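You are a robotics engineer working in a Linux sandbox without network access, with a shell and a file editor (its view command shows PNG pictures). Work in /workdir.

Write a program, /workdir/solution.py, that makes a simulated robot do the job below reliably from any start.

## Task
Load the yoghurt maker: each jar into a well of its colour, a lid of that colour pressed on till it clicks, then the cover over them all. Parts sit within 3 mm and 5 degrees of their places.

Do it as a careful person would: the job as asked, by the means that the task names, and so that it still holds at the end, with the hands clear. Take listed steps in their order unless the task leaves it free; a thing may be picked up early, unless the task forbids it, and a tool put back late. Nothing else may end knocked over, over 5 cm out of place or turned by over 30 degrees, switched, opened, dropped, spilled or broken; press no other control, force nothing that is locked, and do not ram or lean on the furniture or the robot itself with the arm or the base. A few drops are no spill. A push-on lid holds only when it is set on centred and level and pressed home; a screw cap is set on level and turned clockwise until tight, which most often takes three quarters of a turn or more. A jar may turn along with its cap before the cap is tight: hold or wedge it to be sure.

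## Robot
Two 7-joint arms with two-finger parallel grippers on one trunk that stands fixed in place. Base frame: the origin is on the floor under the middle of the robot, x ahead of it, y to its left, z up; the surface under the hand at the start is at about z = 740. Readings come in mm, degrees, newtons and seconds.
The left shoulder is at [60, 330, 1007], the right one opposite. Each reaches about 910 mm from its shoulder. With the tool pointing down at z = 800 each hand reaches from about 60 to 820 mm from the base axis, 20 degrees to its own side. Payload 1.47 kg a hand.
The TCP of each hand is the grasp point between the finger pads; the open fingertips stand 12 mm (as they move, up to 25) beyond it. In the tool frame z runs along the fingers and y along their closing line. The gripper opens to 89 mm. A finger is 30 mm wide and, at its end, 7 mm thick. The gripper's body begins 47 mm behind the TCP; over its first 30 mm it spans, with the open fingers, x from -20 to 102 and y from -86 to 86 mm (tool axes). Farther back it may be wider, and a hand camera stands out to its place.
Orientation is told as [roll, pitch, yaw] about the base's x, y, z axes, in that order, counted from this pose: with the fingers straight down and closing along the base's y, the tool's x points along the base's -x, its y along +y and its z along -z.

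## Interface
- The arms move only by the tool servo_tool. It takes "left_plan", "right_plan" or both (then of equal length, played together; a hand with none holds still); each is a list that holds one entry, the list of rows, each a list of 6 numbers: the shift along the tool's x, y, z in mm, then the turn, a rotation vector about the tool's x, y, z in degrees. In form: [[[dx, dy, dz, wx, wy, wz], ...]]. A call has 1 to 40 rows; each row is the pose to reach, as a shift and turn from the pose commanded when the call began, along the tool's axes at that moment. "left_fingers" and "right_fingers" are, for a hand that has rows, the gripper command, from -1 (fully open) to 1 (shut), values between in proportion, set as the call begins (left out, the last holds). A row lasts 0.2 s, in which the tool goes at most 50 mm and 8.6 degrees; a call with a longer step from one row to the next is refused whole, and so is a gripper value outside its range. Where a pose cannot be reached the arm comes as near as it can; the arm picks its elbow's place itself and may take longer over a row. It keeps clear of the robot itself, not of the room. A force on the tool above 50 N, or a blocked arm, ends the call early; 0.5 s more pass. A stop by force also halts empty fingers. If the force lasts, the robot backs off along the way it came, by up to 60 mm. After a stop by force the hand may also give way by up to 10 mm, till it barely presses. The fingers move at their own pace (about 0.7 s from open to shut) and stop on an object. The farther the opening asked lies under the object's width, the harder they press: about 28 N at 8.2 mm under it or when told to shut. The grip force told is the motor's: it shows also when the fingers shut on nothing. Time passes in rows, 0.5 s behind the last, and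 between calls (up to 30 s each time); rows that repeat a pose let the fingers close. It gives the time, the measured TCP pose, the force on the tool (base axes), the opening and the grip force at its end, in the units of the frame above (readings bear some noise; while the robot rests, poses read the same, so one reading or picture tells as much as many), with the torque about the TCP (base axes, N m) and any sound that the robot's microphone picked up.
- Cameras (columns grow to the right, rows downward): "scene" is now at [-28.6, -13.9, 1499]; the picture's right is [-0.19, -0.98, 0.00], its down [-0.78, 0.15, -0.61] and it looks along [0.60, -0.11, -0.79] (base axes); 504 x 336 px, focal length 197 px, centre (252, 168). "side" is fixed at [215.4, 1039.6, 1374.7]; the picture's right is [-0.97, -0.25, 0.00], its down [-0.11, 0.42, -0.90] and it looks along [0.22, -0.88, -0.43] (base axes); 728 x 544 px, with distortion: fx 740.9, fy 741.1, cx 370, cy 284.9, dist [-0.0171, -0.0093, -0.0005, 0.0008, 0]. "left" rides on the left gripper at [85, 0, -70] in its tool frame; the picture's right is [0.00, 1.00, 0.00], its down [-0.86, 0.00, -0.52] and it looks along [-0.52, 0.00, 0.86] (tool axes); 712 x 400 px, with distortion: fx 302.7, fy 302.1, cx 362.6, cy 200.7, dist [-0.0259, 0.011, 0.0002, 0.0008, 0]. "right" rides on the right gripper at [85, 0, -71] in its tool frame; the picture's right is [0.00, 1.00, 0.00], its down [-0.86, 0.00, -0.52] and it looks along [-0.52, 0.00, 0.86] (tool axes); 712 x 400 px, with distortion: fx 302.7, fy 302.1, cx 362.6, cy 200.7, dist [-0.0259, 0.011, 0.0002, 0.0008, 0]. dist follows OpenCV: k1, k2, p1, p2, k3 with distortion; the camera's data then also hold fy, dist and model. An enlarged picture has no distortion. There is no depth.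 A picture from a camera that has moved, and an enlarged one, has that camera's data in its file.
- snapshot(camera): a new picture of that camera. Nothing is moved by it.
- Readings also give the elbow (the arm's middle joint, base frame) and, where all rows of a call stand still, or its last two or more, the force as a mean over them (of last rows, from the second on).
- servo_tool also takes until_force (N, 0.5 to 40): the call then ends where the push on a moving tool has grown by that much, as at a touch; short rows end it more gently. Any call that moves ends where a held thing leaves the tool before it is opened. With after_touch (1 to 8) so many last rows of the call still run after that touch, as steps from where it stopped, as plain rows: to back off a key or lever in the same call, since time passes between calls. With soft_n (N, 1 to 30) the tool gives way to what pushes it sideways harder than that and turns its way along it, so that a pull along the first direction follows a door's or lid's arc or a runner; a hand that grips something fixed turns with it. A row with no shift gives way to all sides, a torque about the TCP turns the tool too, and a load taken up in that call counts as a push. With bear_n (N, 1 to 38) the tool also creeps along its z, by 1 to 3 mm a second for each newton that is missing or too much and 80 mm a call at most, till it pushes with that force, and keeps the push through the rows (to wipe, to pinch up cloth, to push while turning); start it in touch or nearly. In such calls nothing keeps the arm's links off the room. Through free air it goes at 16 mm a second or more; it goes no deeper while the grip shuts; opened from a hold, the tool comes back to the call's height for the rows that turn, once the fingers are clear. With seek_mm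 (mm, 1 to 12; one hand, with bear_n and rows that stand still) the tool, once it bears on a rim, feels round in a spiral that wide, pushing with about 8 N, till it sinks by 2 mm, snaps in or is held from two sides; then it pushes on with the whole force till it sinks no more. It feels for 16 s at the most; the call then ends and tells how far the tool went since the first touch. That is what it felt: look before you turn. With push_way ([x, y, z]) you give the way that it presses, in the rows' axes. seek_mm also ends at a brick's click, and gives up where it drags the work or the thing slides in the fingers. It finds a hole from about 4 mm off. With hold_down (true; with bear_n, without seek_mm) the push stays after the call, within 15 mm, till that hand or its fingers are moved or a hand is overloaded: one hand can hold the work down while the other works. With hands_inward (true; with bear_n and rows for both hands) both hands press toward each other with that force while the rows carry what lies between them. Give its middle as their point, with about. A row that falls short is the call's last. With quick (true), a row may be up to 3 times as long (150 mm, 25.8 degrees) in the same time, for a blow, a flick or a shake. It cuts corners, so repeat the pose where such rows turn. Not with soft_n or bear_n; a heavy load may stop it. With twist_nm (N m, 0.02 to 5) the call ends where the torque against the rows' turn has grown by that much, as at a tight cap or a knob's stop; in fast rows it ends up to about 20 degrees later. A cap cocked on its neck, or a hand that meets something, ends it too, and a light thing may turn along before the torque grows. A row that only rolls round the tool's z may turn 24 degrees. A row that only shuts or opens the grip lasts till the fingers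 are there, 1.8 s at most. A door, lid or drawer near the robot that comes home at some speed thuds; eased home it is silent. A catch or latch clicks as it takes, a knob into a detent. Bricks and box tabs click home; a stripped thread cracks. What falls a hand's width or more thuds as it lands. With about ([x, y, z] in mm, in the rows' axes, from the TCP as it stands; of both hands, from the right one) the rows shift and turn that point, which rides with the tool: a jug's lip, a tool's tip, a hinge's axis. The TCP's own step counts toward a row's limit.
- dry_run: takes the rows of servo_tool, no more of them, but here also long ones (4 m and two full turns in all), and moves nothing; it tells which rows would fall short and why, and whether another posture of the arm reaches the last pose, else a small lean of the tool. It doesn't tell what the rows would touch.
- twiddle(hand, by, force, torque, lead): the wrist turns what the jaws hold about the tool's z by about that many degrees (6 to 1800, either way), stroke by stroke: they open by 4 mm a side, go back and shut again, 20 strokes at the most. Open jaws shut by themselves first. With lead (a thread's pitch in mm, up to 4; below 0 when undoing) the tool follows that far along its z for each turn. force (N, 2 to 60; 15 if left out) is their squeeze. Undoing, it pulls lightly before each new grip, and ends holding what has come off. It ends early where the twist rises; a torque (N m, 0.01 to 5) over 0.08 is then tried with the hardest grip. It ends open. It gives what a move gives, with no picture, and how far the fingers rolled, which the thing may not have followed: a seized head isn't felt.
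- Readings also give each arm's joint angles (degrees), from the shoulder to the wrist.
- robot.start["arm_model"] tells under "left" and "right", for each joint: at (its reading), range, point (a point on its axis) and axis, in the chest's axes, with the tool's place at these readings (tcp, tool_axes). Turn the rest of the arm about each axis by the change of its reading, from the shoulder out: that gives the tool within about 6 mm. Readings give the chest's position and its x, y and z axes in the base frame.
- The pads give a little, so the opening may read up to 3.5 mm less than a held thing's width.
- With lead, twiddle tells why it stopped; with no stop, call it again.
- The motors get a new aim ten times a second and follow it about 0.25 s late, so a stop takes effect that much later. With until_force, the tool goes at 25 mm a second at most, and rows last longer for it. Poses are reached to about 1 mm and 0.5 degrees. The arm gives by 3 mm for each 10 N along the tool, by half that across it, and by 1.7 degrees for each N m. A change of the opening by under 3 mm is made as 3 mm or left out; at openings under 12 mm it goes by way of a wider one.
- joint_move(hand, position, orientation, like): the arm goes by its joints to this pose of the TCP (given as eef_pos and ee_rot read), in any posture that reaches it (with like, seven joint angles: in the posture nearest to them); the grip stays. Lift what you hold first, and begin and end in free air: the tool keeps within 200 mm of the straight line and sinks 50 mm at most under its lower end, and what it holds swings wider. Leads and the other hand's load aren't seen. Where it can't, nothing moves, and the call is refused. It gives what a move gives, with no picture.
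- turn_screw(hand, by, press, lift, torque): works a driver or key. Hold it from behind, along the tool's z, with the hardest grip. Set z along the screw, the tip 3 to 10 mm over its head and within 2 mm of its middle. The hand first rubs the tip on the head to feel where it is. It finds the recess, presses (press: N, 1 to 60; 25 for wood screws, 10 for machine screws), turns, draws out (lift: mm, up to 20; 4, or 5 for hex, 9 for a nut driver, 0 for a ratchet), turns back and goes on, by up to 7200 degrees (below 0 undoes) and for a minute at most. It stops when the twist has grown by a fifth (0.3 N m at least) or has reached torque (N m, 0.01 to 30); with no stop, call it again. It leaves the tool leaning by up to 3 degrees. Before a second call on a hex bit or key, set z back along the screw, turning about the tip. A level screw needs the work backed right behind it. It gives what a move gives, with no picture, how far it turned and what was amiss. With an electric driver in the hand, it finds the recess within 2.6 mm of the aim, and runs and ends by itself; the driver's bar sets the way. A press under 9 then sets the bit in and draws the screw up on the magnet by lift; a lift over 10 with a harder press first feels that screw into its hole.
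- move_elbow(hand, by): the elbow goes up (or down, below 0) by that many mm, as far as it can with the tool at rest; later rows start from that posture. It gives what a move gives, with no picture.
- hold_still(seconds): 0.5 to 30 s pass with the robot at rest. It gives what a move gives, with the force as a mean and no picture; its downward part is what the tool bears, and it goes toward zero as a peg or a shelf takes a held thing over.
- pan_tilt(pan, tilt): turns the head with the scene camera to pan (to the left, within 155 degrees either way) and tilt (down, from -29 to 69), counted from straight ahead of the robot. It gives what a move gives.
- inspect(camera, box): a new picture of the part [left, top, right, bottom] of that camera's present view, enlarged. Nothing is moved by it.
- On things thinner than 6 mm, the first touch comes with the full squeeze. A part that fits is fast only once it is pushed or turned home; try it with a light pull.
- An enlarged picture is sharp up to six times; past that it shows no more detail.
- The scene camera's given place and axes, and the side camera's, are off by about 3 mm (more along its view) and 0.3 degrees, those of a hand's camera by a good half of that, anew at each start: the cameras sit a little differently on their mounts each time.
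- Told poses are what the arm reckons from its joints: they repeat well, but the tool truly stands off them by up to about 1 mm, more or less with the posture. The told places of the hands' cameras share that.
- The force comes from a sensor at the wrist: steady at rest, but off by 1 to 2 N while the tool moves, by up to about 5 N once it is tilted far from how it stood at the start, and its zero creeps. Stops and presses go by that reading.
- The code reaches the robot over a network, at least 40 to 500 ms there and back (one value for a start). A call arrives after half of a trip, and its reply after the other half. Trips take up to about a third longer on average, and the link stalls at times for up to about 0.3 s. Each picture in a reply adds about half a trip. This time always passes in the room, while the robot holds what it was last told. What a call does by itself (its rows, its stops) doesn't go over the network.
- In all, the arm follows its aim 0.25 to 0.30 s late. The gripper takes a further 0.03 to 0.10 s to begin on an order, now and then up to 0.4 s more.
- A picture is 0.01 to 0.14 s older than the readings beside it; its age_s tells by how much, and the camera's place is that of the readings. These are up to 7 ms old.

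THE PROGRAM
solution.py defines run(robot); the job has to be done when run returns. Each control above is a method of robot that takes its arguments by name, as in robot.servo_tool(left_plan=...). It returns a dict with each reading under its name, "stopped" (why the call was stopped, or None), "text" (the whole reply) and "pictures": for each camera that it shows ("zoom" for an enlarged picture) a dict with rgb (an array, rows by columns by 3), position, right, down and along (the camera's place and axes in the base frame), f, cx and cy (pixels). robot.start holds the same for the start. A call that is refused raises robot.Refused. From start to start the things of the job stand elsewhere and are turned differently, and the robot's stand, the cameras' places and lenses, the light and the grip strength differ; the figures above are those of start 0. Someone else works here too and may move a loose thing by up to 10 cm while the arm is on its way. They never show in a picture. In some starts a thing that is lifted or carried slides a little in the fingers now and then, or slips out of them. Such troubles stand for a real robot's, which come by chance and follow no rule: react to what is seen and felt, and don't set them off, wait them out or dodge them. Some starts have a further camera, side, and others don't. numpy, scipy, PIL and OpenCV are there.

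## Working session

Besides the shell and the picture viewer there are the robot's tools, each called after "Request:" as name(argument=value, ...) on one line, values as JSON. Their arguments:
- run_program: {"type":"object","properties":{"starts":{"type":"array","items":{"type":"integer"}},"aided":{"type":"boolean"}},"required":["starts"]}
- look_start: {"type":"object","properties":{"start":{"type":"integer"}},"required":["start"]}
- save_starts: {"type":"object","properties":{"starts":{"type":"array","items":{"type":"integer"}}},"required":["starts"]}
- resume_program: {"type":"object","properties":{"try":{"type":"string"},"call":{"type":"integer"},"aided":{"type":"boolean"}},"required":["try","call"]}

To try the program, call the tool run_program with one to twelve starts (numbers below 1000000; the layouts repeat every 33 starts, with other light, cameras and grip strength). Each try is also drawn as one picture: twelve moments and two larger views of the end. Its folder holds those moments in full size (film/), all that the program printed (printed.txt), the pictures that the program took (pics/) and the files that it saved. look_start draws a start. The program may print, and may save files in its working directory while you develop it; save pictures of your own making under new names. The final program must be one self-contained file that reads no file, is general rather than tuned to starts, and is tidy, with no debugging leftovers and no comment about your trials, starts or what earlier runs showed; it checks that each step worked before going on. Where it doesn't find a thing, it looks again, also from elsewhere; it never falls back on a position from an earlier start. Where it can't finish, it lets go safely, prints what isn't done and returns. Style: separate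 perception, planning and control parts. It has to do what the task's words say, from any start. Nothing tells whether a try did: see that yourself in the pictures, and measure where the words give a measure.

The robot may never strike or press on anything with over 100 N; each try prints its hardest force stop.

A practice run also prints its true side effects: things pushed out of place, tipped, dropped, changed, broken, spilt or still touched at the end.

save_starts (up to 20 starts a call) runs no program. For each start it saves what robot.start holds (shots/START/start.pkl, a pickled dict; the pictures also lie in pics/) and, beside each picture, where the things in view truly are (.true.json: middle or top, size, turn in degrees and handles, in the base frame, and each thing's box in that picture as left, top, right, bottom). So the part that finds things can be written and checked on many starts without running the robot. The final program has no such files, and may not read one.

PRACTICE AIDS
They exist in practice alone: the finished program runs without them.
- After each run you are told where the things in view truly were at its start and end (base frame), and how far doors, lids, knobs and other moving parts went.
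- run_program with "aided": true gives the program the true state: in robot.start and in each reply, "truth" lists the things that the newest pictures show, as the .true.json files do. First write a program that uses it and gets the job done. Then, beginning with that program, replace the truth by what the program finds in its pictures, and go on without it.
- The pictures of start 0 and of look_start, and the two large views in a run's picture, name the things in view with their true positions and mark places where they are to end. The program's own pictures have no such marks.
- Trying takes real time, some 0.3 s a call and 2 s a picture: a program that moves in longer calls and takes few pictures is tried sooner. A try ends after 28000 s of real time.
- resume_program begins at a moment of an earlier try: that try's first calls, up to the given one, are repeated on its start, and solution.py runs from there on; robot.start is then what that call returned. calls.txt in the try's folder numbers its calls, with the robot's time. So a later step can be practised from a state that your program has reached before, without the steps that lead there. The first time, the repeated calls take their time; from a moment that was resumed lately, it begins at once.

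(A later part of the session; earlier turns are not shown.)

```bash
cd /workdir; cat > dev/survey2.py <<'E'
import pickle, json, numpy as np
for n in range(33):
    s=pickle.load(open(f'shots/{n}/start.pkl','rb'))
    th={}
    for c in s['pictures']:
        for t in json.load(open(f'shots/{n}/pics/000_{c}.true.json'))['things']:
            th[(t['name'],tuple(t['centre']))]=t
    T=list(th.values())
    J=np.array([t['centre'][:2] for t in T if t['name'].endswith('jar')])
    L=np.array([t['centre'][:2] for t in T if t['name'].endswith('lid')])
    M=[t for t in T if t['name']=='yoghurt maker'][0]
    C=[t for t in T if t['name']=='yoghurt maker cover'][0]
    A=np.vstack([J,L]); D=np.linalg.norm(A[:,None]-A[None],axis=2)+np.eye(len(A))*1e3
    print(n,len(s['pictures']),len(J),len(L),set(t['name'] for t in T)-{'yoghurt maker','yoghurt maker cover','blue jar lid','red jar lid','yellow jar lid','blueberry yoghurt jar','maple yoghurt jar','strawberry yoghurt jar'},'M',M['centre'],M['yaw'],'C',C['centre'][:2],'J',J.min(0),J.max(0),'L',L.min(0),L.max(0),'mind',round(D.min()), 'toM',round(np.linalg.norm(A-M['centre'][:2],axis=1).min()),'toC',round(np.linalg.norm(A-C['centre'][:2],axis=1).min()), set(tuple(t['size']) for t in T).__len__())
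E
python3 dev/survey2.py
python3 - <<'E'
import cv2, numpy as np
for name,rng in (('a',range(0,12)),('b',range(12,24)),('c',range(24,33))):
    ims=[]
    for n in rng:
        im=cv2.imread(f'/workdir/shots/{n}/pics/000_right.png'); cv2.putText(im,str(n),(10,30),0,1,(0,0,255),2); ims.append(im)
    while len(ims)%3: ims.append(ims[0]*0)
    cv2.imwrite(f'/workdir/dev/m_{name}.jpg',np.vstack([np.hstack(ims[i:i+3]) for i in range(0,len(ims),3)]))
E
```

```text
0 4 7 7 set() M [580.0, -152.0, 765.0] -92.0 C [584.0, -417.0] J [429.  18.] [683. 230.] L [ 369. -490.] [591. 191.] mind 79 toM 176 toC 191 4
1 4 7 7 set() M [630.0, -90.0, 765.0] -90.0 C [695.0, -384.0] J [461.  73.] [714. 277.] L [ 414. -442.] [470. 185.] mind 79 toM 178 toC 239 4
2 4 7 7 set() M [639.0, -189.0, 765.0] -90.0 C [690.0, -459.0] J [449. -28.] [731. 181.] L [ 440. -516.] [536.  82.] mind 79 toM 161 toC 223 4
3 4 7 7 set() M [573.0, -242.0, 765.0] -90.0 C [643.0, -538.0] J [382. -61.] [656. 171.] L [ 381. -553.] [452.  19.] mind 86 toM 181 toC 225 4
4 4 7 7 set() M [580.0, -90.0, 765.0] -90.0 C [676.0, -407.0] J [381.  83.] [667. 269.] L [ 402. -394.] [433. 296.] mind 77 toM 168 toC 244 4
5 4 7 7 set() M [730.0, -190.0, 765.0] -90.0 C [736.0, -489.0] J [609. -19.] [827. 212.] L [ 539. -476.] [558. 109.] mind 80 toM 178 toC 187 4
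6 4 7 7 set() M [680.0, -90.0, 765.0] -90.0 C [755.0, -383.0] J [502.  82.] [796. 266.] L [ 480. -355.] [534. 163.] mind 78 toM 172 toC 253 4
7 4 7 7 set() M [685.0, -208.0, 765.0] -89.0 C [690.0, -466.0] J [500. -37.] [770. 195.] L [ 498. -542.] [692.  74.] mind 79 toM 172 toC 185 4
8 4 7 7 set() M [630.0, -190.0, 765.0] -90.0 C [684.0, -468.0] J [523. -22.] [735. 195.] L [ 416. -508.] [477. 107.] mind 79 toM 175 toC 214 4
9 4 7 7 set() M [680.0, -140.0, 765.0] -90.0 C [724.0, -432.0] J [512.  32.] [796. 219.] L [ 492. -413.] [533. 117.] mind 80 toM 170 toC 228 4
10 4 7 7 set() M [620.0, -188.0, 765.0] -90.0 C [708.0, -469.0] J [461. -16.] [712. 193.] L [ 430. -534.] [628.  68.] mind 82 toM 167 toC 204 4
11 4 7 7 set() M [630.0, -240.0, 765.0] -90.0 C [743.0, -512.0] J [550. -56.] [735. 139.] L [ 441. -549.] [535.  84.] mind 80 toM 168 toC 209 4
12 4 7 7 set() M [680.0, -140.0, 765.0] -90.0 C [736.0, -428.0] J [601.  21.] [806. 254.] L [ 495. -436.] [513. 170.] mind 83 toM 167 toC 228 4
13 4 7 7 set() M [730.0, -90.0, 765.0] -90.0 C [817.0, -372.0] J [613.  84.] [820. 315.] L [ 506. -401.] [631. 245.] mind 74 toM 165 toC 188 4
14 4 7 7 set() M [627.0, -102.0, 765.0] -88.0 C [687.0, -397.0] J [474.  81.] [742. 283.] L [ 415. -324.] [630. 284.] mind 81 toM 180 toC 282 4
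15 4 7 7 set() M [678.0, -202.0, 765.0] -92.0 C [755.0, -477.0] J [512. -15.] [798. 175.] L [ 462. -557.] [554. 168.] mind 80 toM 176 toC 219 4
16 4 7 7 set() M [629.0, -70.0, 765.0] -93.0 C [675.0, -345.0] J [447.  98.] [725. 316.] L [ 421. -344.] [478. 317.] mind 78 toM 170 toC 224 4
17 4 7 7 set() M [647.0, -256.0, 765.0] -89.0 C [708.0, -525.0] J [464. -64.] [730. 125.] L [ 430. -597.] [590.  48.] mind 76 toM 203 toC 231 4
18 4 7 7 set() M [630.0, -90.0, 765.0] -90.0 C [683.0, -381.0] J [441.  78.] [717. 303.] L [ 435. -468.] [529. 168.] mind 87 toM 184 toC 222 4
19 4 7 7 set() M [581.0, -80.0, 765.0] -90.0 C [628.0, -361.0] J [406.  89.] [709. 287.] L [ 373. -383.] [598. 292.] mind 90 toM 177 toC 198 4
20 4 7 7 set() M [737.0, -139.0, 765.0] -88.0 C [803.0, -420.0] J [553.  39.] [843. 234.] L [ 554. -503.] [707. 109.] mind 73 toM 174 toC 205 4
21 4 7 7 set() M [730.0, -140.0, 765.0] -90.0 C [790.0, -412.0] J [568.  31.] [829. 256.] L [ 538. -419.] [592. 206.] mind 76 toM 171 toC 198 4
22 4 7 7 set() M [580.0, -190.0, 765.0] -90.0 C [653.0, -513.0] J [499. -20.] [681. 187.] L [ 357. -514.] [451. 176.] mind 87 toM 176 toC 202 4
23 4 7 7 set() M [691.0, -205.0, 765.0] -88.0 C [744.0, -470.0] J [447. -33.] [782. 164.] L [ 487. -477.] [587. 153.] mind 76 toM 172 toC 202 4
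24 4 7 7 set() M [680.0, -140.0, 765.0] -90.0 C [692.0, -416.0] J [500.  35.] [790. 247.] L [ 469. -468.] [509. 234.] mind 78 toM 171 toC 198 4
25 4 7 7 set() M [682.0, -47.0, 765.0] -88.0 C [684.0, -319.0] J [515. 125.] [756. 308.] L [ 474. -354.] [773. 250.] mind 73 toM 173 toC 192 4
26 4 7 7 set() M [630.0, -190.0, 765.0] -90.0 C [728.0, -480.0] J [488. -27.] [725. 165.] L [ 447. -501.] [518.  76.] mind 81 toM 170 toC 228 4
27 4 7 7 set() M [633.0, -35.0, 765.0] -92.0 C [676.0, -309.0] J [443. 135.] [744. 311.] L [ 431. -335.] [639. 321.] mind 82 toM 170 toC 197 4
28 4 7 7 set() M [587.0, -199.0, 765.0] -88.0 C [636.0, -463.0] J [445. -24.] [674. 178.] L [ 384. -447.] [458.  70.] mind 76 toM 175 toC 179 4
29 4 7 7 set() M [630.0, -140.0, 765.0] -90.0 C [703.0, -437.0] J [508.  32.] [734. 258.] L [ 431. -476.] [478. 228.] mind 83 toM 174 toC 228 4
30 4 7 7 set() M [730.0, -90.0, 765.0] -90.0 C [881.0, -384.0] J [541.  89.] [819. 267.] L [ 532. -453.] [706. 174.] mind 85 toM 177 toC 198 4
31 4 7 7 set() M [630.0, -240.0, 765.0] -90.0 C [667.0, -540.0] J [422. -64.] [743. 159.] L [ 438. -533.] [512.  78.] mind 75 toM 181 toC 224 4
32 4 7 7 set() M [680.0, -190.0, 765.0] -90.0 C [744.0, -489.0] J [525.  -6.] [788. 207.] L [ 492. -521.] [538.  77.] mind 79 toM 182 toC 208 4
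```

View /workdir/dev/m_a.jpg

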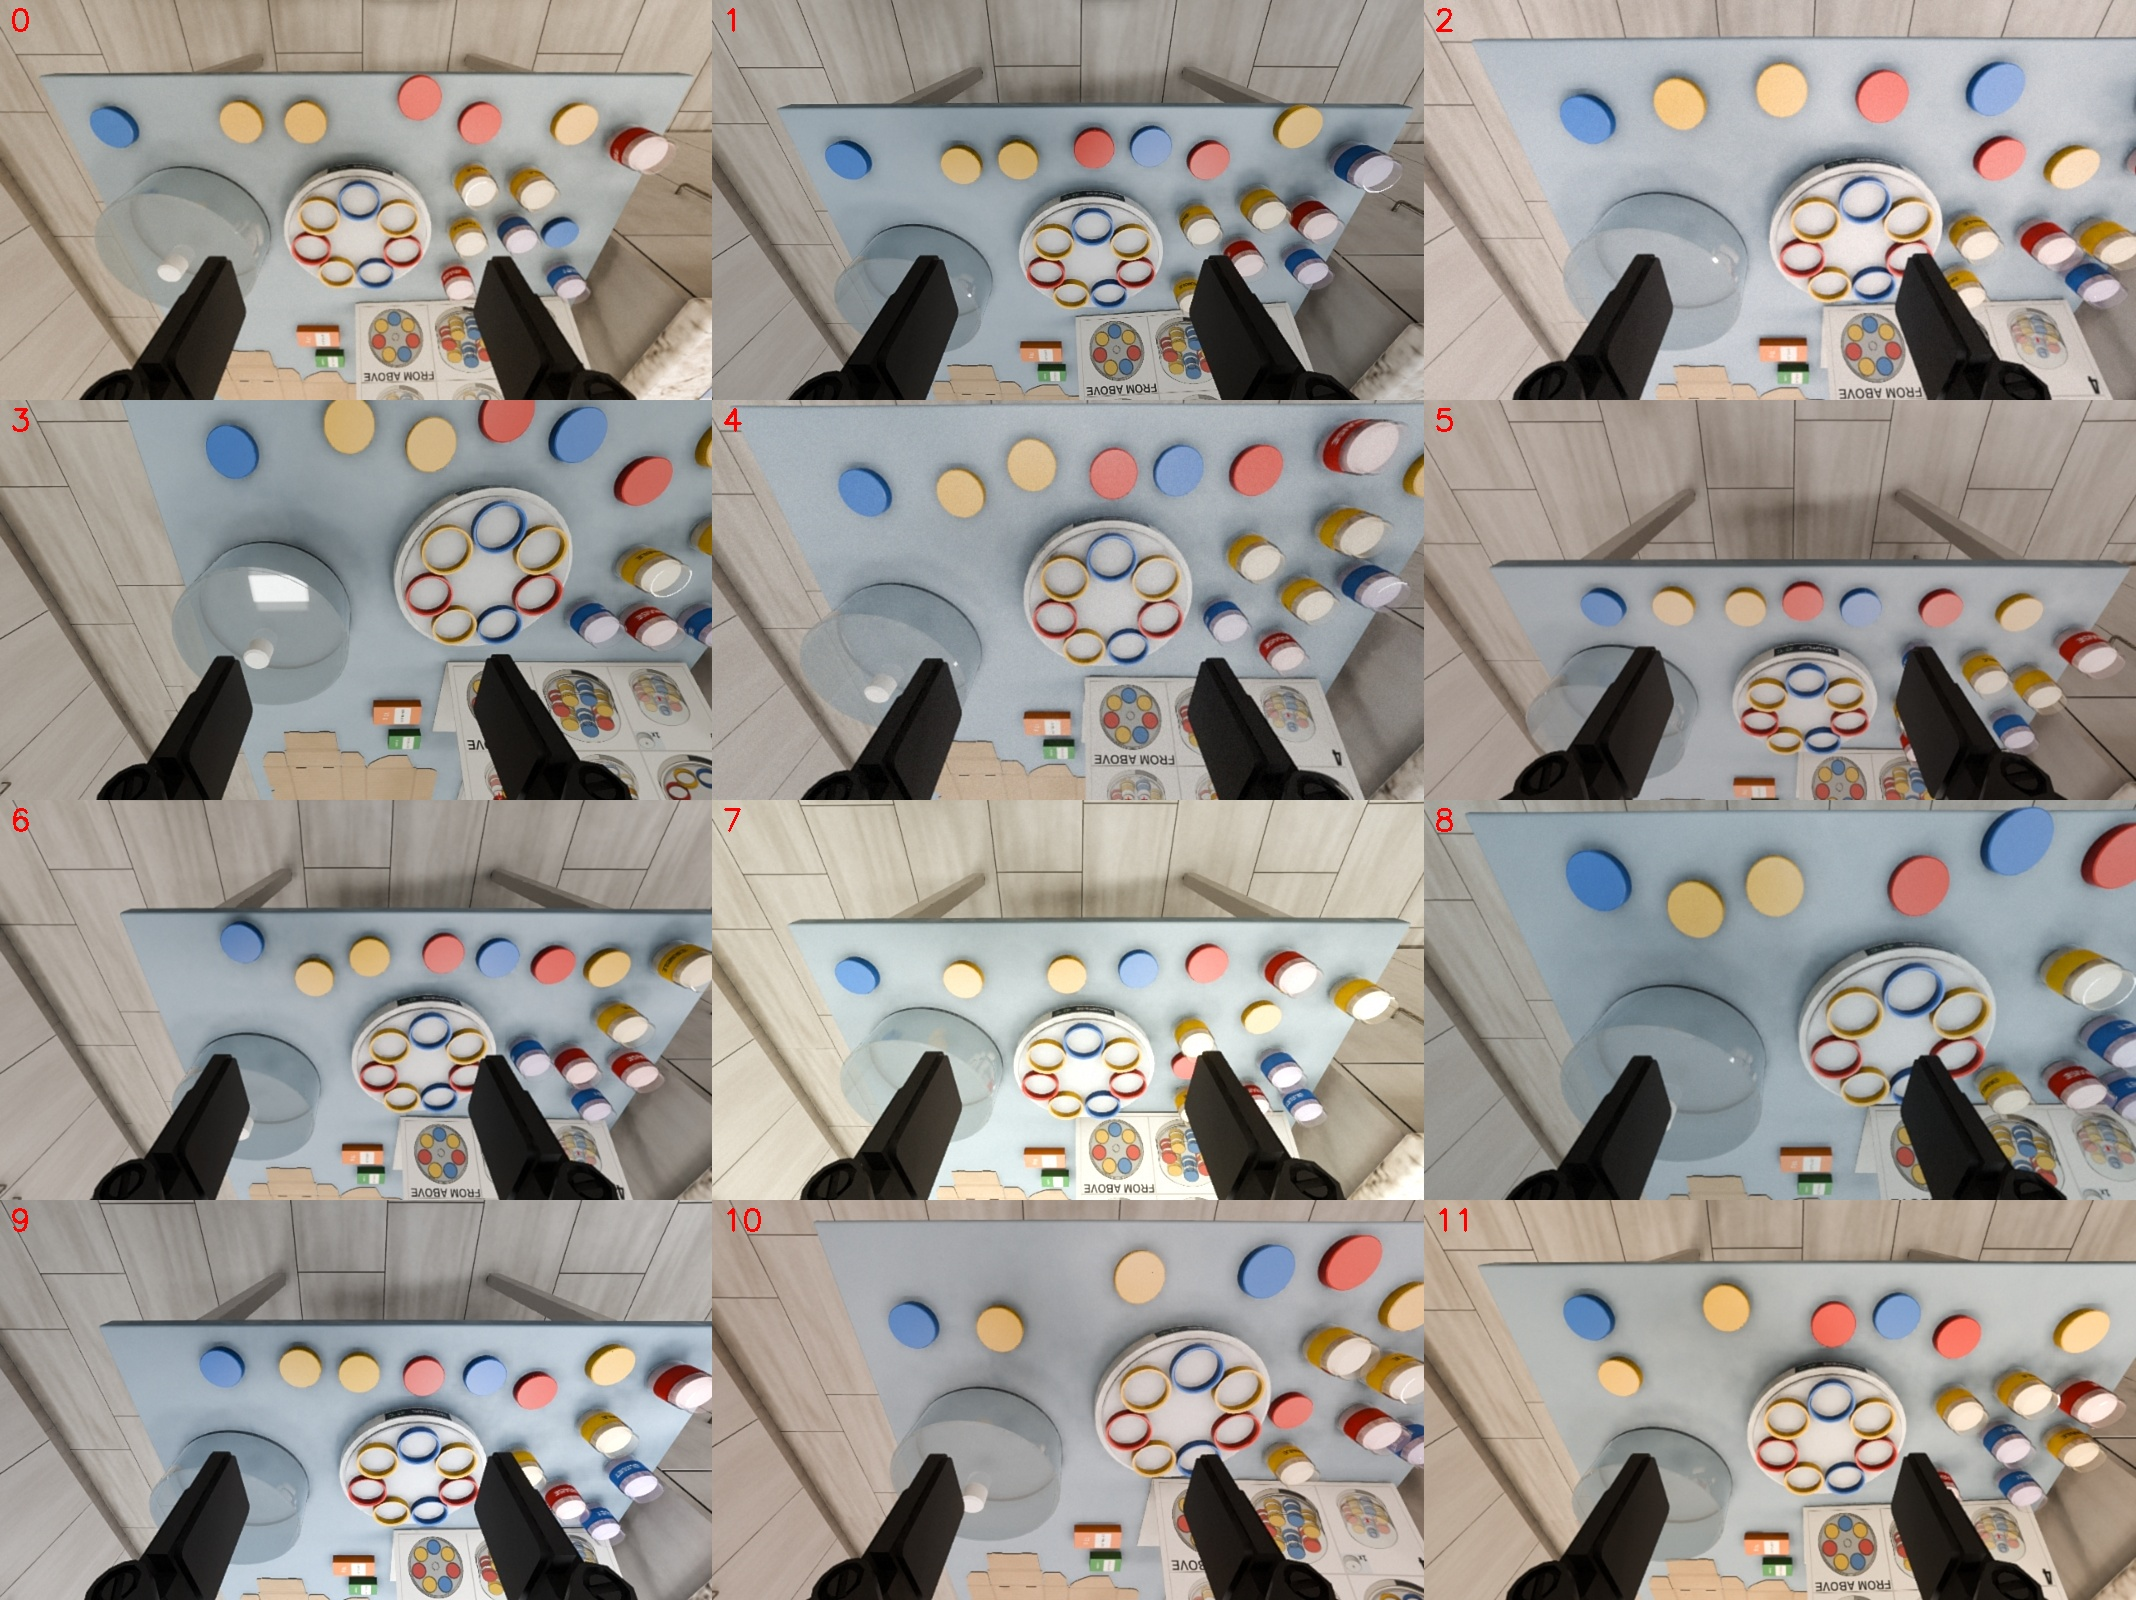

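```bash
cd /workdir; python3 - <<'E'
import cv2, numpy as np
ims=[]
for n in (0,5,13,20,30,17):
    im=cv2.imread(f'/workdir/shots/{n}/pics/000_side.png'); cv2.putText(im,str(n),(10,30),0,1,(0,0,255),2); ims.append(im)
cv2.imwrite(f'/workdir/dev/m_s.jpg',np.vstack([np.hstack(ims[i:i+3]) for i in range(0,len(ims),3)]))
E
```

```text
(no output)
```

View /workdir/dev/m_s.jpg

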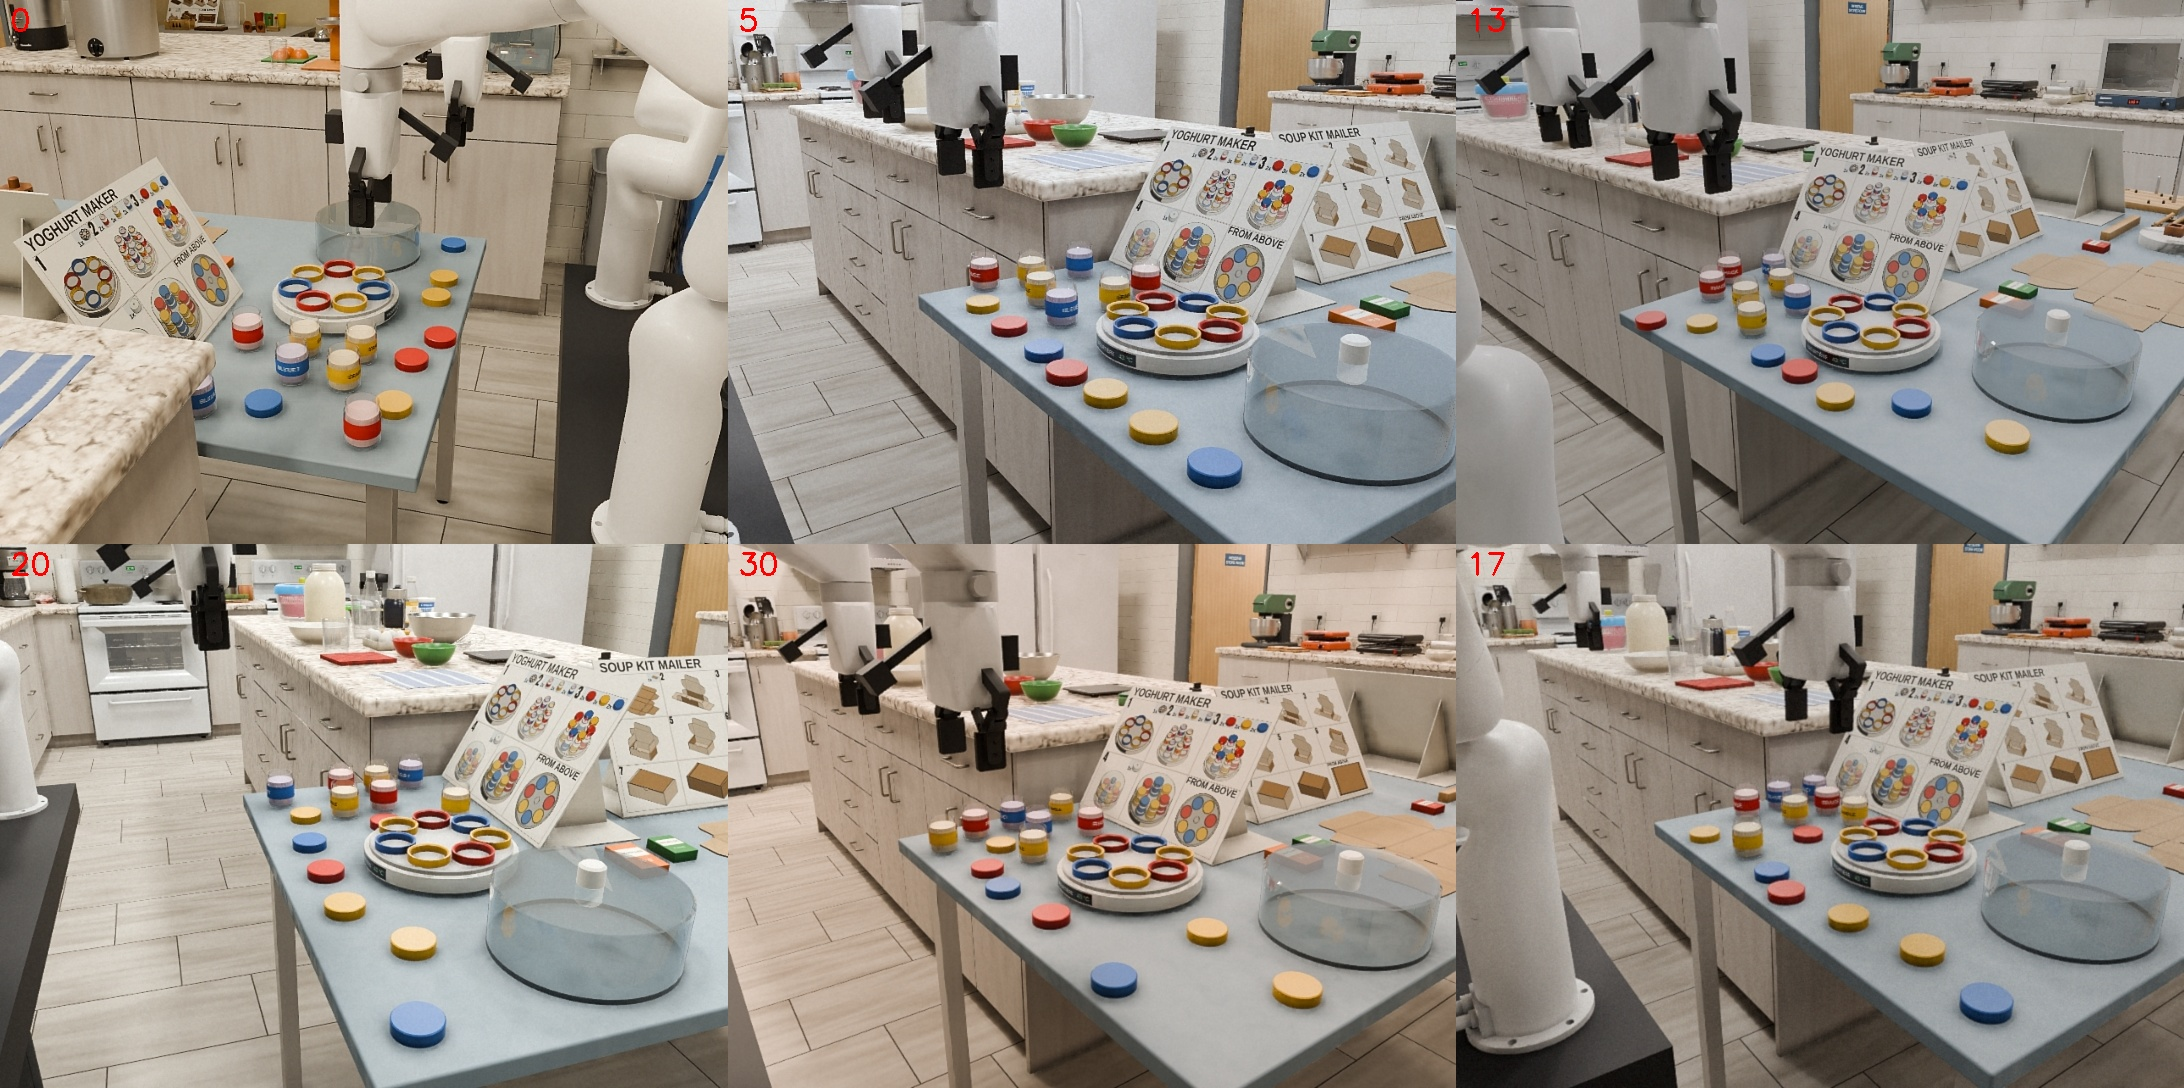

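Request:
look_start(start=5)

```text
time_s: 0.0
left_eef_pos: [434.3, 159.5, 1063.5]
left_ee_rot: [0.0, 0.0, 0.0]
left_force: [0.0, 0.0, 0.0]
left_moment: [0.0, 0.0, 0.0]
left_opening: 88.7
left_grip_force: 0.0
left_joint angles: [66.1, -16.8, -35.8, 114.7, -9.9, 79.2, -146.7]
left_elbow: [70.1, 382.9, 1300.0]
right_eef_pos: [407.6, -220.2, 1030.2]
right_ee_rot: [-0.1, -0.1, -0.1]
right_force: [0.0, 0.0, 0.0]
right_moment: [0.0, 0.0, 0.0]
right_opening: 88.7
right_grip_force: 0.1
right_joint angles: [78.5, -36.3, -47.1, 127.0, -26.2, 80.6, -137.8]
right_elbow: [68.9, -480.0, 1264.1]
chest position: [-0.2, -0.1, 1007.0]
chest axes: [[1.0, 0.0, 0.0], [0.0, 1.0, 0.0], [0.0, 0.0, 1.0]]
head pan, tilt: [-11.7, 48.4]
pictures: runs/003_start5/pics/000_scene.png, runs/003_start5/pics/000_right.png, runs/003_start5/pics/000_left.png, runs/003_start5/pics/000_side.png
```

```bash
cd /workdir; cat > solution.py <<'E'
import numpy as np, pickle, json
from scipy.spatial.transform import Rotation as Rot
R0=np.diag([-1.,1,-1])
def rot(rpy): return Rot.from_euler('xyz',rpy,degrees=True).as_matrix()@R0
def run(robot):
    s=robot.start
    T=s['truth']
    print(type(T)); print(json.dumps(T)[:1500])
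    things=T['things'] if isinstance(T,dict) else T
    M=[t for t in things if t['name']=='yoghurt maker'][0]
    C=[t for t in things if t['name']=='yoghurt maker cover'][0]
    st={'r':s}
    def move(h,p,rpy,f=None):
        r=st['r']; p0=np.array(r[h+'_eef_pos']); Ra=rot(r[h+'_ee_rot']); Rb=rot(rpy)
        d=Ra.T@(np.array(p)-p0); w=Rot.from_matrix(Ra.T@Rb).as_rotvec(degrees=True)
        n=int(max(np.linalg.norm(d)/40,np.linalg.norm(w)/7))+1
        rows=[list(np.r_[d,w]*(i+1)/n) for i in range(n)]
        kw={h+'_plan':[rows]}
        if f is not None: kw[h+'_fingers']=f
        st['r']=robot.servo_tool(**kw)
        print(st['r']['text'], list(st['r']['pictures']) if st['r'].get('pictures') else None)
        return st['r']
    r=robot.inspect(camera='side',box=[380,100,640,330]) if 'side' in s['pictures'] else None
    print(r.keys(), r['text'])
    m=np.array(M['centre'])
    move('left',[400,350,1080],[0,0,0])
    move('right',[m[0]-30,m[1],900],[0,0,0])
    r=robot.snapshot(camera='right'); print(r.keys())
    robot.inspect(camera='right',box=[200,50,520,330])
    move('right',[m[0]+60,m[1],960],[0,30,0])
    r=robot.snapshot(camera='right')
    move('right',[m[0]-200,m[1],900],[0,-30,0])
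    r=robot.snapshot(camera='right')
    move('right',[m[0]-100,m[1]-100,1000],[0,0,0])
    c=np.array(C['centre'])
    move('right',[c[0]-30,c[1],950],[0,0,0])
    r=robot.snapshot(camera='right')
    print(robot.dry_run(left_plan=[[[-500,-100,250,0,0,0]]])['text'])
    print(robot.dry_run(left_plan=[[[-450,-300,250,0,0,90]]]))
E
```

```text
(no output)
```

```bash
cd /workdir; ls; ls runs; wc -l solution.py
```

```text
dev
pics
runs
shots
solution.py
start0
003_start5
39 solution.py
```

Request:
run_program(starts=[0], aided=true)

```text
start 0: the program ran to its end; ended at 14 s after 14 calls; force stops 0; side effects: none; picture: runs/004_start0/film.png
truly, at the start (base frame, mm): yoghurt maker middle [580.0, -152.0, 765.0], turned -92.0 degrees; blueberry yoghurt jar middle [576.0, 103.0, 772.0], turned -176.0 degrees; maple yoghurt jar middle [581.0, 24.0, 772.0], turned -68.0 degrees; strawberry yoghurt jar middle [429.0, 230.0, 772.0], turned 46.0 degrees; maple yoghurt jar middle [486.0, 18.0, 772.0], turned -95.0 degrees; blueberry yoghurt jar middle [682.0, 220.0, 772.0], turned -104.0 degrees; strawberry yoghurt jar middle [683.0, 25.0, 772.0], turned -53.0 degrees; maple yoghurt jar middle [492.0, 103.0, 772.0], turned -107.0 degrees; yoghurt maker cover middle [584.0, -417.0, 796.0], turned -85.0 degrees; blue jar lid middle [591.0, 191.0, 747.0], turned -133.0 degrees; yellow jar lid middle [400.0, -309.0, 747.0], turned 141.0 degrees; red jar lid middle [369.0, -70.0, 747.0], turned -16.0 degrees; yellow jar lid middle [403.0, 147.0, 747.0], turned -177.0 degrees; blue jar lid middle [407.0, -490.0, 747.0], turned 114.0 degrees; red jar lid middle [402.0, 16.0, 747.0], turned 5.0 degrees; yellow jar lid middle [401.0, -221.0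, 747.0], turned 171.0 degrees
truly, at the end (base frame, mm): yoghurt maker middle [580.0, -152.0, 765.0], turned -92.0 degrees; blueberry yoghurt jar middle [576.0, 103.0, 772.0], turned -176.0 degrees; maple yoghurt jar middle [581.0, 24.0, 772.0], turned -68.0 degrees; strawberry yoghurt jar middle [429.0, 230.0, 772.0], turned 46.0 degrees; maple yoghurt jar middle [486.0, 18.0, 772.0], turned -95.0 degrees; blueberry yoghurt jar middle [682.0, 220.0, 772.0], turned -104.0 degrees; strawberry yoghurt jar middle [683.0, 25.0, 772.0], turned -53.0 degrees; maple yoghurt jar middle [492.0, 103.0, 772.0], turned -107.0 degrees; yoghurt maker cover middle [584.0, -417.0, 796.0], turned -85.0 degrees; blue jar lid middle [591.0, 191.0, 747.0], turned -133.0 degrees; yellow jar lid middle [400.0, -309.0, 747.0], turned 141.0 degrees; red jar lid middle [369.0, -70.0, 747.0], turned -16.0 degrees; yellow jar lid middle [403.0, 147.0, 747.0], turned -177.0 degrees; blue jar lid middle [407.0, -490.0, 747.0], turned 114.0 degrees; red jar lid middle [402.0, 16.0, 747.0], turned 5.0 degrees; yellow jar lid middle [401.0, -221.0, 747.0], turned 171.0 degrees
nt 7 at its end (1 is at the shoulder); short by 286.0 mm and 44.0 degrees; no clear posture reaches the last pose from here)', 'truth': [{'name': 'yoghurt maker', 'centre': [580.0, -152.0, 765.0], 'size': [236.0, 236.0, 50.0], 'yaw': -92.0, 'tilt': 0, 'foot_top_z': [740.0, 790.0]}, {'name': 'blueberry yoghurt jar', 'centre': [576.0, 103.0, 772.0], 'size': [52.0, 52.0, 64.0], 'yaw': -176.0, 'tilt': 0, 'foot_top_z': [740.0, 804.0]}, {'name': 'maple yoghurt jar', 'centre': [581.0, 24.0, 772.0], 'size': [52.0, 52.0, 64.0], 'yaw': -68.0, 'tilt': 0, 'foot_top_z': [740.0, 804.0]}, {'name': 'strawberry yoghurt jar', 'centre':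 [429.0, 230.0, 772.0], 'size': [52.0, 52.0, 64.0], 'yaw': 46.0, 'tilt': 0, 'foot_top_z': [740.0, 804.0]}, {'name': 'maple yoghurt jar', 'centre': [486.0, 18.0, 772.0], 'size': [52.0, 52.0, 64.0], 'yaw': -95.0, 'tilt': 0, 'foot_top_z': [740.0, 804.0]}, {'name': 'blueberry yoghurt jar', 'centre': [682.0, 220.0, 772.0], 'size': [52.0, 52.0, 64.0], 'yaw': -104.0, 'tilt': 0, 'foot_top_z': [740.0, 804.0]}, {'name': 'strawberry yoghurt jar', 'centre': [683.0, 25.0, 772.0], 'size': [52.0, 52.0, 64.0], 'yaw': -53.0, 'tilt': 0, 'foot_top_z': [740.0, 804.0]}, {'name': 'maple yoghurt jar', 'centre': [492.0, 103.0, 772.0], 'size': [52.0, 52.0, 64.0], 'yaw': -107.0, 'tilt': 0, 'foot_top_z': [740.0, 804.0]}, {'name': 'yoghurt maker cover', 'centre': [584.0, -417.0, 796.0], 'size': [230.0, 230.0, 112.0], 'yaw': -85.0, 'tilt': 0, 'foot_top_z': [740.0, 852.0]}, {'name': 'blue jar lid', 'centre': [591.0, 191.0, 747.0], 'size': [56.0, 56.0, 15.0], 'yaw': -133.0, 'tilt': 0, 'foot_top_z': [740.0, 755.0]}, {'name': 'yellow jar lid', 'centre': [400.0, -309.0, 747.0], 'size': [56.0, 56.0, 15.0], 'yaw': 141.0, 'tilt': 0, 'foot_top_z': [740.0, 755.0]}, {'name': 'red jar lid', 'centre': [369.0, -70.0, 747.0], 'size': [56.0, 56.0, 15.0], 'yaw': -16.0, 'tilt': 0, 'foot_top_z': [740.0, 755.0]}, {'name': 'yellow jar lid', 'centre': [403.0, 147.0, 747.0], 'size': [56.0, 56.0, 15.0], 'yaw': -177.0, 'tilt': 0, 'foot_top_z': [740.0, 755.0]}, {'name': 'blue jar lid', 'centre': [407.0, -490.0, 747.0], 'size': [56.0, 56.0, 15.0], 'yaw': 114.0, 'tilt': 0, 'foot_top_z': [740.0, 755.0]}, {'name': 'red jar lid', 'centre': [402.0, 16.0, 747.0], 'size': [56.0, 56.0, 15.0], 'yaw': 5.0, 'tilt': 0, 'foot_top_z': [740.0, 755.0]}, {'name': 'yellow jar lid', 'centre': [401.0, -221.0, 747.0], 'size': [56.0, 56.0, 15.0],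 'yaw': 171.0, 'tilt': 0, 'foot_top_z': [740.0, 755.0]}], 'pictures': {}}
```

```bash
cd /workdir/runs/004_start0; ls . pics film; cat calls.txt | cut -c1-200; cut -c1-420 printed.txt | grep -v -E "^(left_|chest|head|right_(moment|elbow|grip))" | head -90
```

```text
.:
calls.txt
film
film.png
pics
printed.txt
solution.py

film:
00_0s.png
01_0s.png
02_7s.png
03_7s.png
04_7s.png
05_7s.png
06_14s.png
07_14s.png
08_14s.png
09_14s.png
10_14s.png
11_14s.png

pics:
000_left.json
000_left.png
000_right.json
000_right.png
000_scene.json
000_scene.png
000_side.json
000_side.png
001_zoom.json
001_zoom.png
004_right.json
004_right.png
005_zoom.json
005_zoom.png
008_right.json
008_right.png
010_right.json
010_right.png
014_right.json
014_right.png
1 0.1 s inspect
2 2.5 s servo_tool
3 4.5 s servo_tool
4 4.6 s snapshot
5 4.7 s inspect
6 6.6 s servo_tool
7 6.8 s snapshot
8 9.5 s servo_tool
9 9.6 s snapshot
10 11.2 s servo_tool
11 13.8 s servo_tool
12 13.9 s snapshot
13 14.0 s dry_run
14 14.1 s dry_run
<class 'list'>
[{"name": "yoghurt maker", "centre": [580.0, -152.0, 765.0], "size": [236.0, 236.0, 50.0], "yaw": -92.0, "tilt": 0, "foot_top_z": [740.0, 790.0]}, {"name": "blueberry yoghurt jar", "centre": [576.0, 103.0, 772.0], "size": [52.0, 52.0, 64.0], "yaw": -176.0, "tilt": 0, "foot_top_z": [740.0, 804.0]}, {"name": "maple yoghurt jar", "centre": [581.0, 24.0, 772.0], "size": [52.0, 52.0, 64.0], "yaw": -68.0, "tilt": 0, "foot_
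dict_keys(['stopped', 'text', '2.35 times; it has an f, cx and cy of its own', 'truth', 'pictures']) 2.35 times; it has an f, cx and cy of its own
time_s: 2.5
right_eef_pos: [363.8, -145.6, 1088.4]
right_ee_rot: [0.0, 0.0, 0.0]
right_force: [0.0, 0.0, 0.1]
right_opening: 88.8
right_joint angles: [58.9, -25.9, -21.3, 119.9, -9.1, 84.5, -139.5]
left joints allow a turn about the tool's z of: [70.0, -360.0]
time_s: 4.5
right_eef_pos: [550.2, -151.5, 900.5]
right_ee_rot: [0.0, 0.1, 0.0]
right_force: [0.4, 0.1, 0.3]
right_opening: 88.8
right_joint angles: [50.6, 16.2, -33.1, 110.8, 10.6, 56.0, -167.5]
right joints allow a turn about the tool's z of: [360.0, -10.0]
dict_keys(['stopped', 'text', 'taken', 'truth', 'pictures'])
time_s: 6.6
right_eef_pos: [622.5, -152.9, 948.3]
right_ee_rot: [0.2, 24.2, 0.1]
right_force: [-0.3, 0.6, -0.5]
right_opening: 88.8
right_joint angles: [20.8, 59.7, -23.1, 29.3, 24.4, 116.8, -169.1]
right hand out of reach, approached as far as the arm can: row 5 (row 5: the arm is stretched; short by 20.0 mm and 6.0 degrees)
right joints allow a turn about the tool's z of: [350.0, -10.0]
time_s: 9.5
right_eef_pos: [380.0, -151.6, 900.6]
right_ee_rot: [-0.3, -30.0, 0.2]
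right_force: [0.4, -0.7, 0.4]
right_opening: 88.8
right_joint angles: [25.1, -28.7, 8.2, 164.5, -34.2, 22.1, -117.5]
right joints allow a turn about the tool's z of: [360.0, -70.0]
time_s: 11.2
right_eef_pos: [480.3, -252.7, 999.7]
right_ee_rot: [0.3, 0.1, -0.1]
right_force: [0.3, 0.1, 0.1]
right_opening: 88.8
right_joint angles: [35.2, -10.0, -23.3, 121.4, -3.9, 68.0, -166.2]
right joints allow a turn about the tool's z of: [340.0, -10.0]
time_s: 13.8
right_eef_pos: [554.1, -415.8, 950.3]
right_ee_rot: [-0.3, -0.1, -0.1]
right_force: [-0.1, -0.1, 0.1]
right_opening: 88.8
right_joint angles: [101.3, -24.0, -102.2, 110.5, -26.0, 66.3, -170.8]
right joints allow a turn about the tool's z of: [360.0, -20.0]
left hand would fall short: row 1 (row 1: joint 1 at its end (1 is at the shoulder); short by 149.0 mm and 0.0 degrees; no clear posture reaches the last pose from here)
{'stopped': None, 'text': 'left hand would fall short: row 1 (row 1: joint 7 at its end (1 is at the shoulder); short by 286.0 mm and 44.0 degrees; no clear posture reaches the last pose from here)', 'left hand would fall short': 'row 1 (row 1: joint 7 at its end (1 is at the shoulder); short by 286.0 mm and 44.0 degrees; no clear posture reaches the last pose from here)', 'truth': [{'name': 'yoghurt maker', 'centre'
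```

View /workdir/runs/004_start0/film.png

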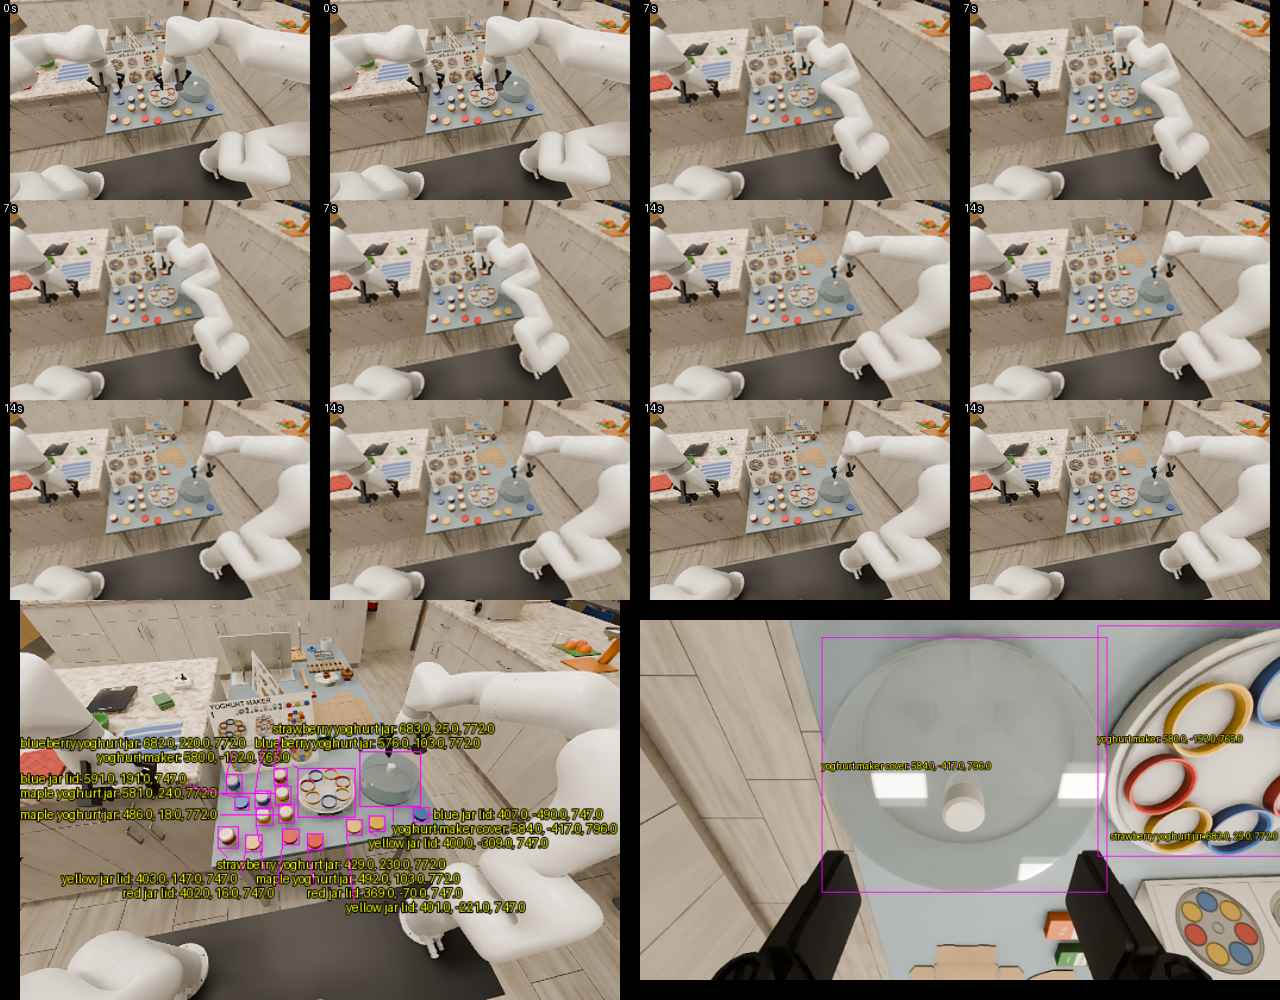

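```bash
cd /workdir/runs/004_start0/pics; python3 - <<'E'
import cv2, numpy as np
a=[cv2.imread(f) for f in ('004_right.png','008_right.png','010_right.png','014_right.png')]
cv2.imwrite('/workdir/dev/t.jpg',np.vstack([np.hstack(a[:2]),np.hstack(a[2:])]))
print(cv2.imread('005_zoom.png').shape,cv2.imread('001_zoom.png').shape)
E
cat 005_zoom.json
```

```text
(398, 712, 3) (543, 728, 3)
{"position": [465.9, -151.9, 971.9], "right": [0.0001, 1.0, -0.0017], "down": [0.8561, 0.0009, 0.5168], "along": [0.5168, -0.0015, -0.8561], "f": 424.2, "cx": 360.0, "cy": 214.1, "age_s": 0.027}
```

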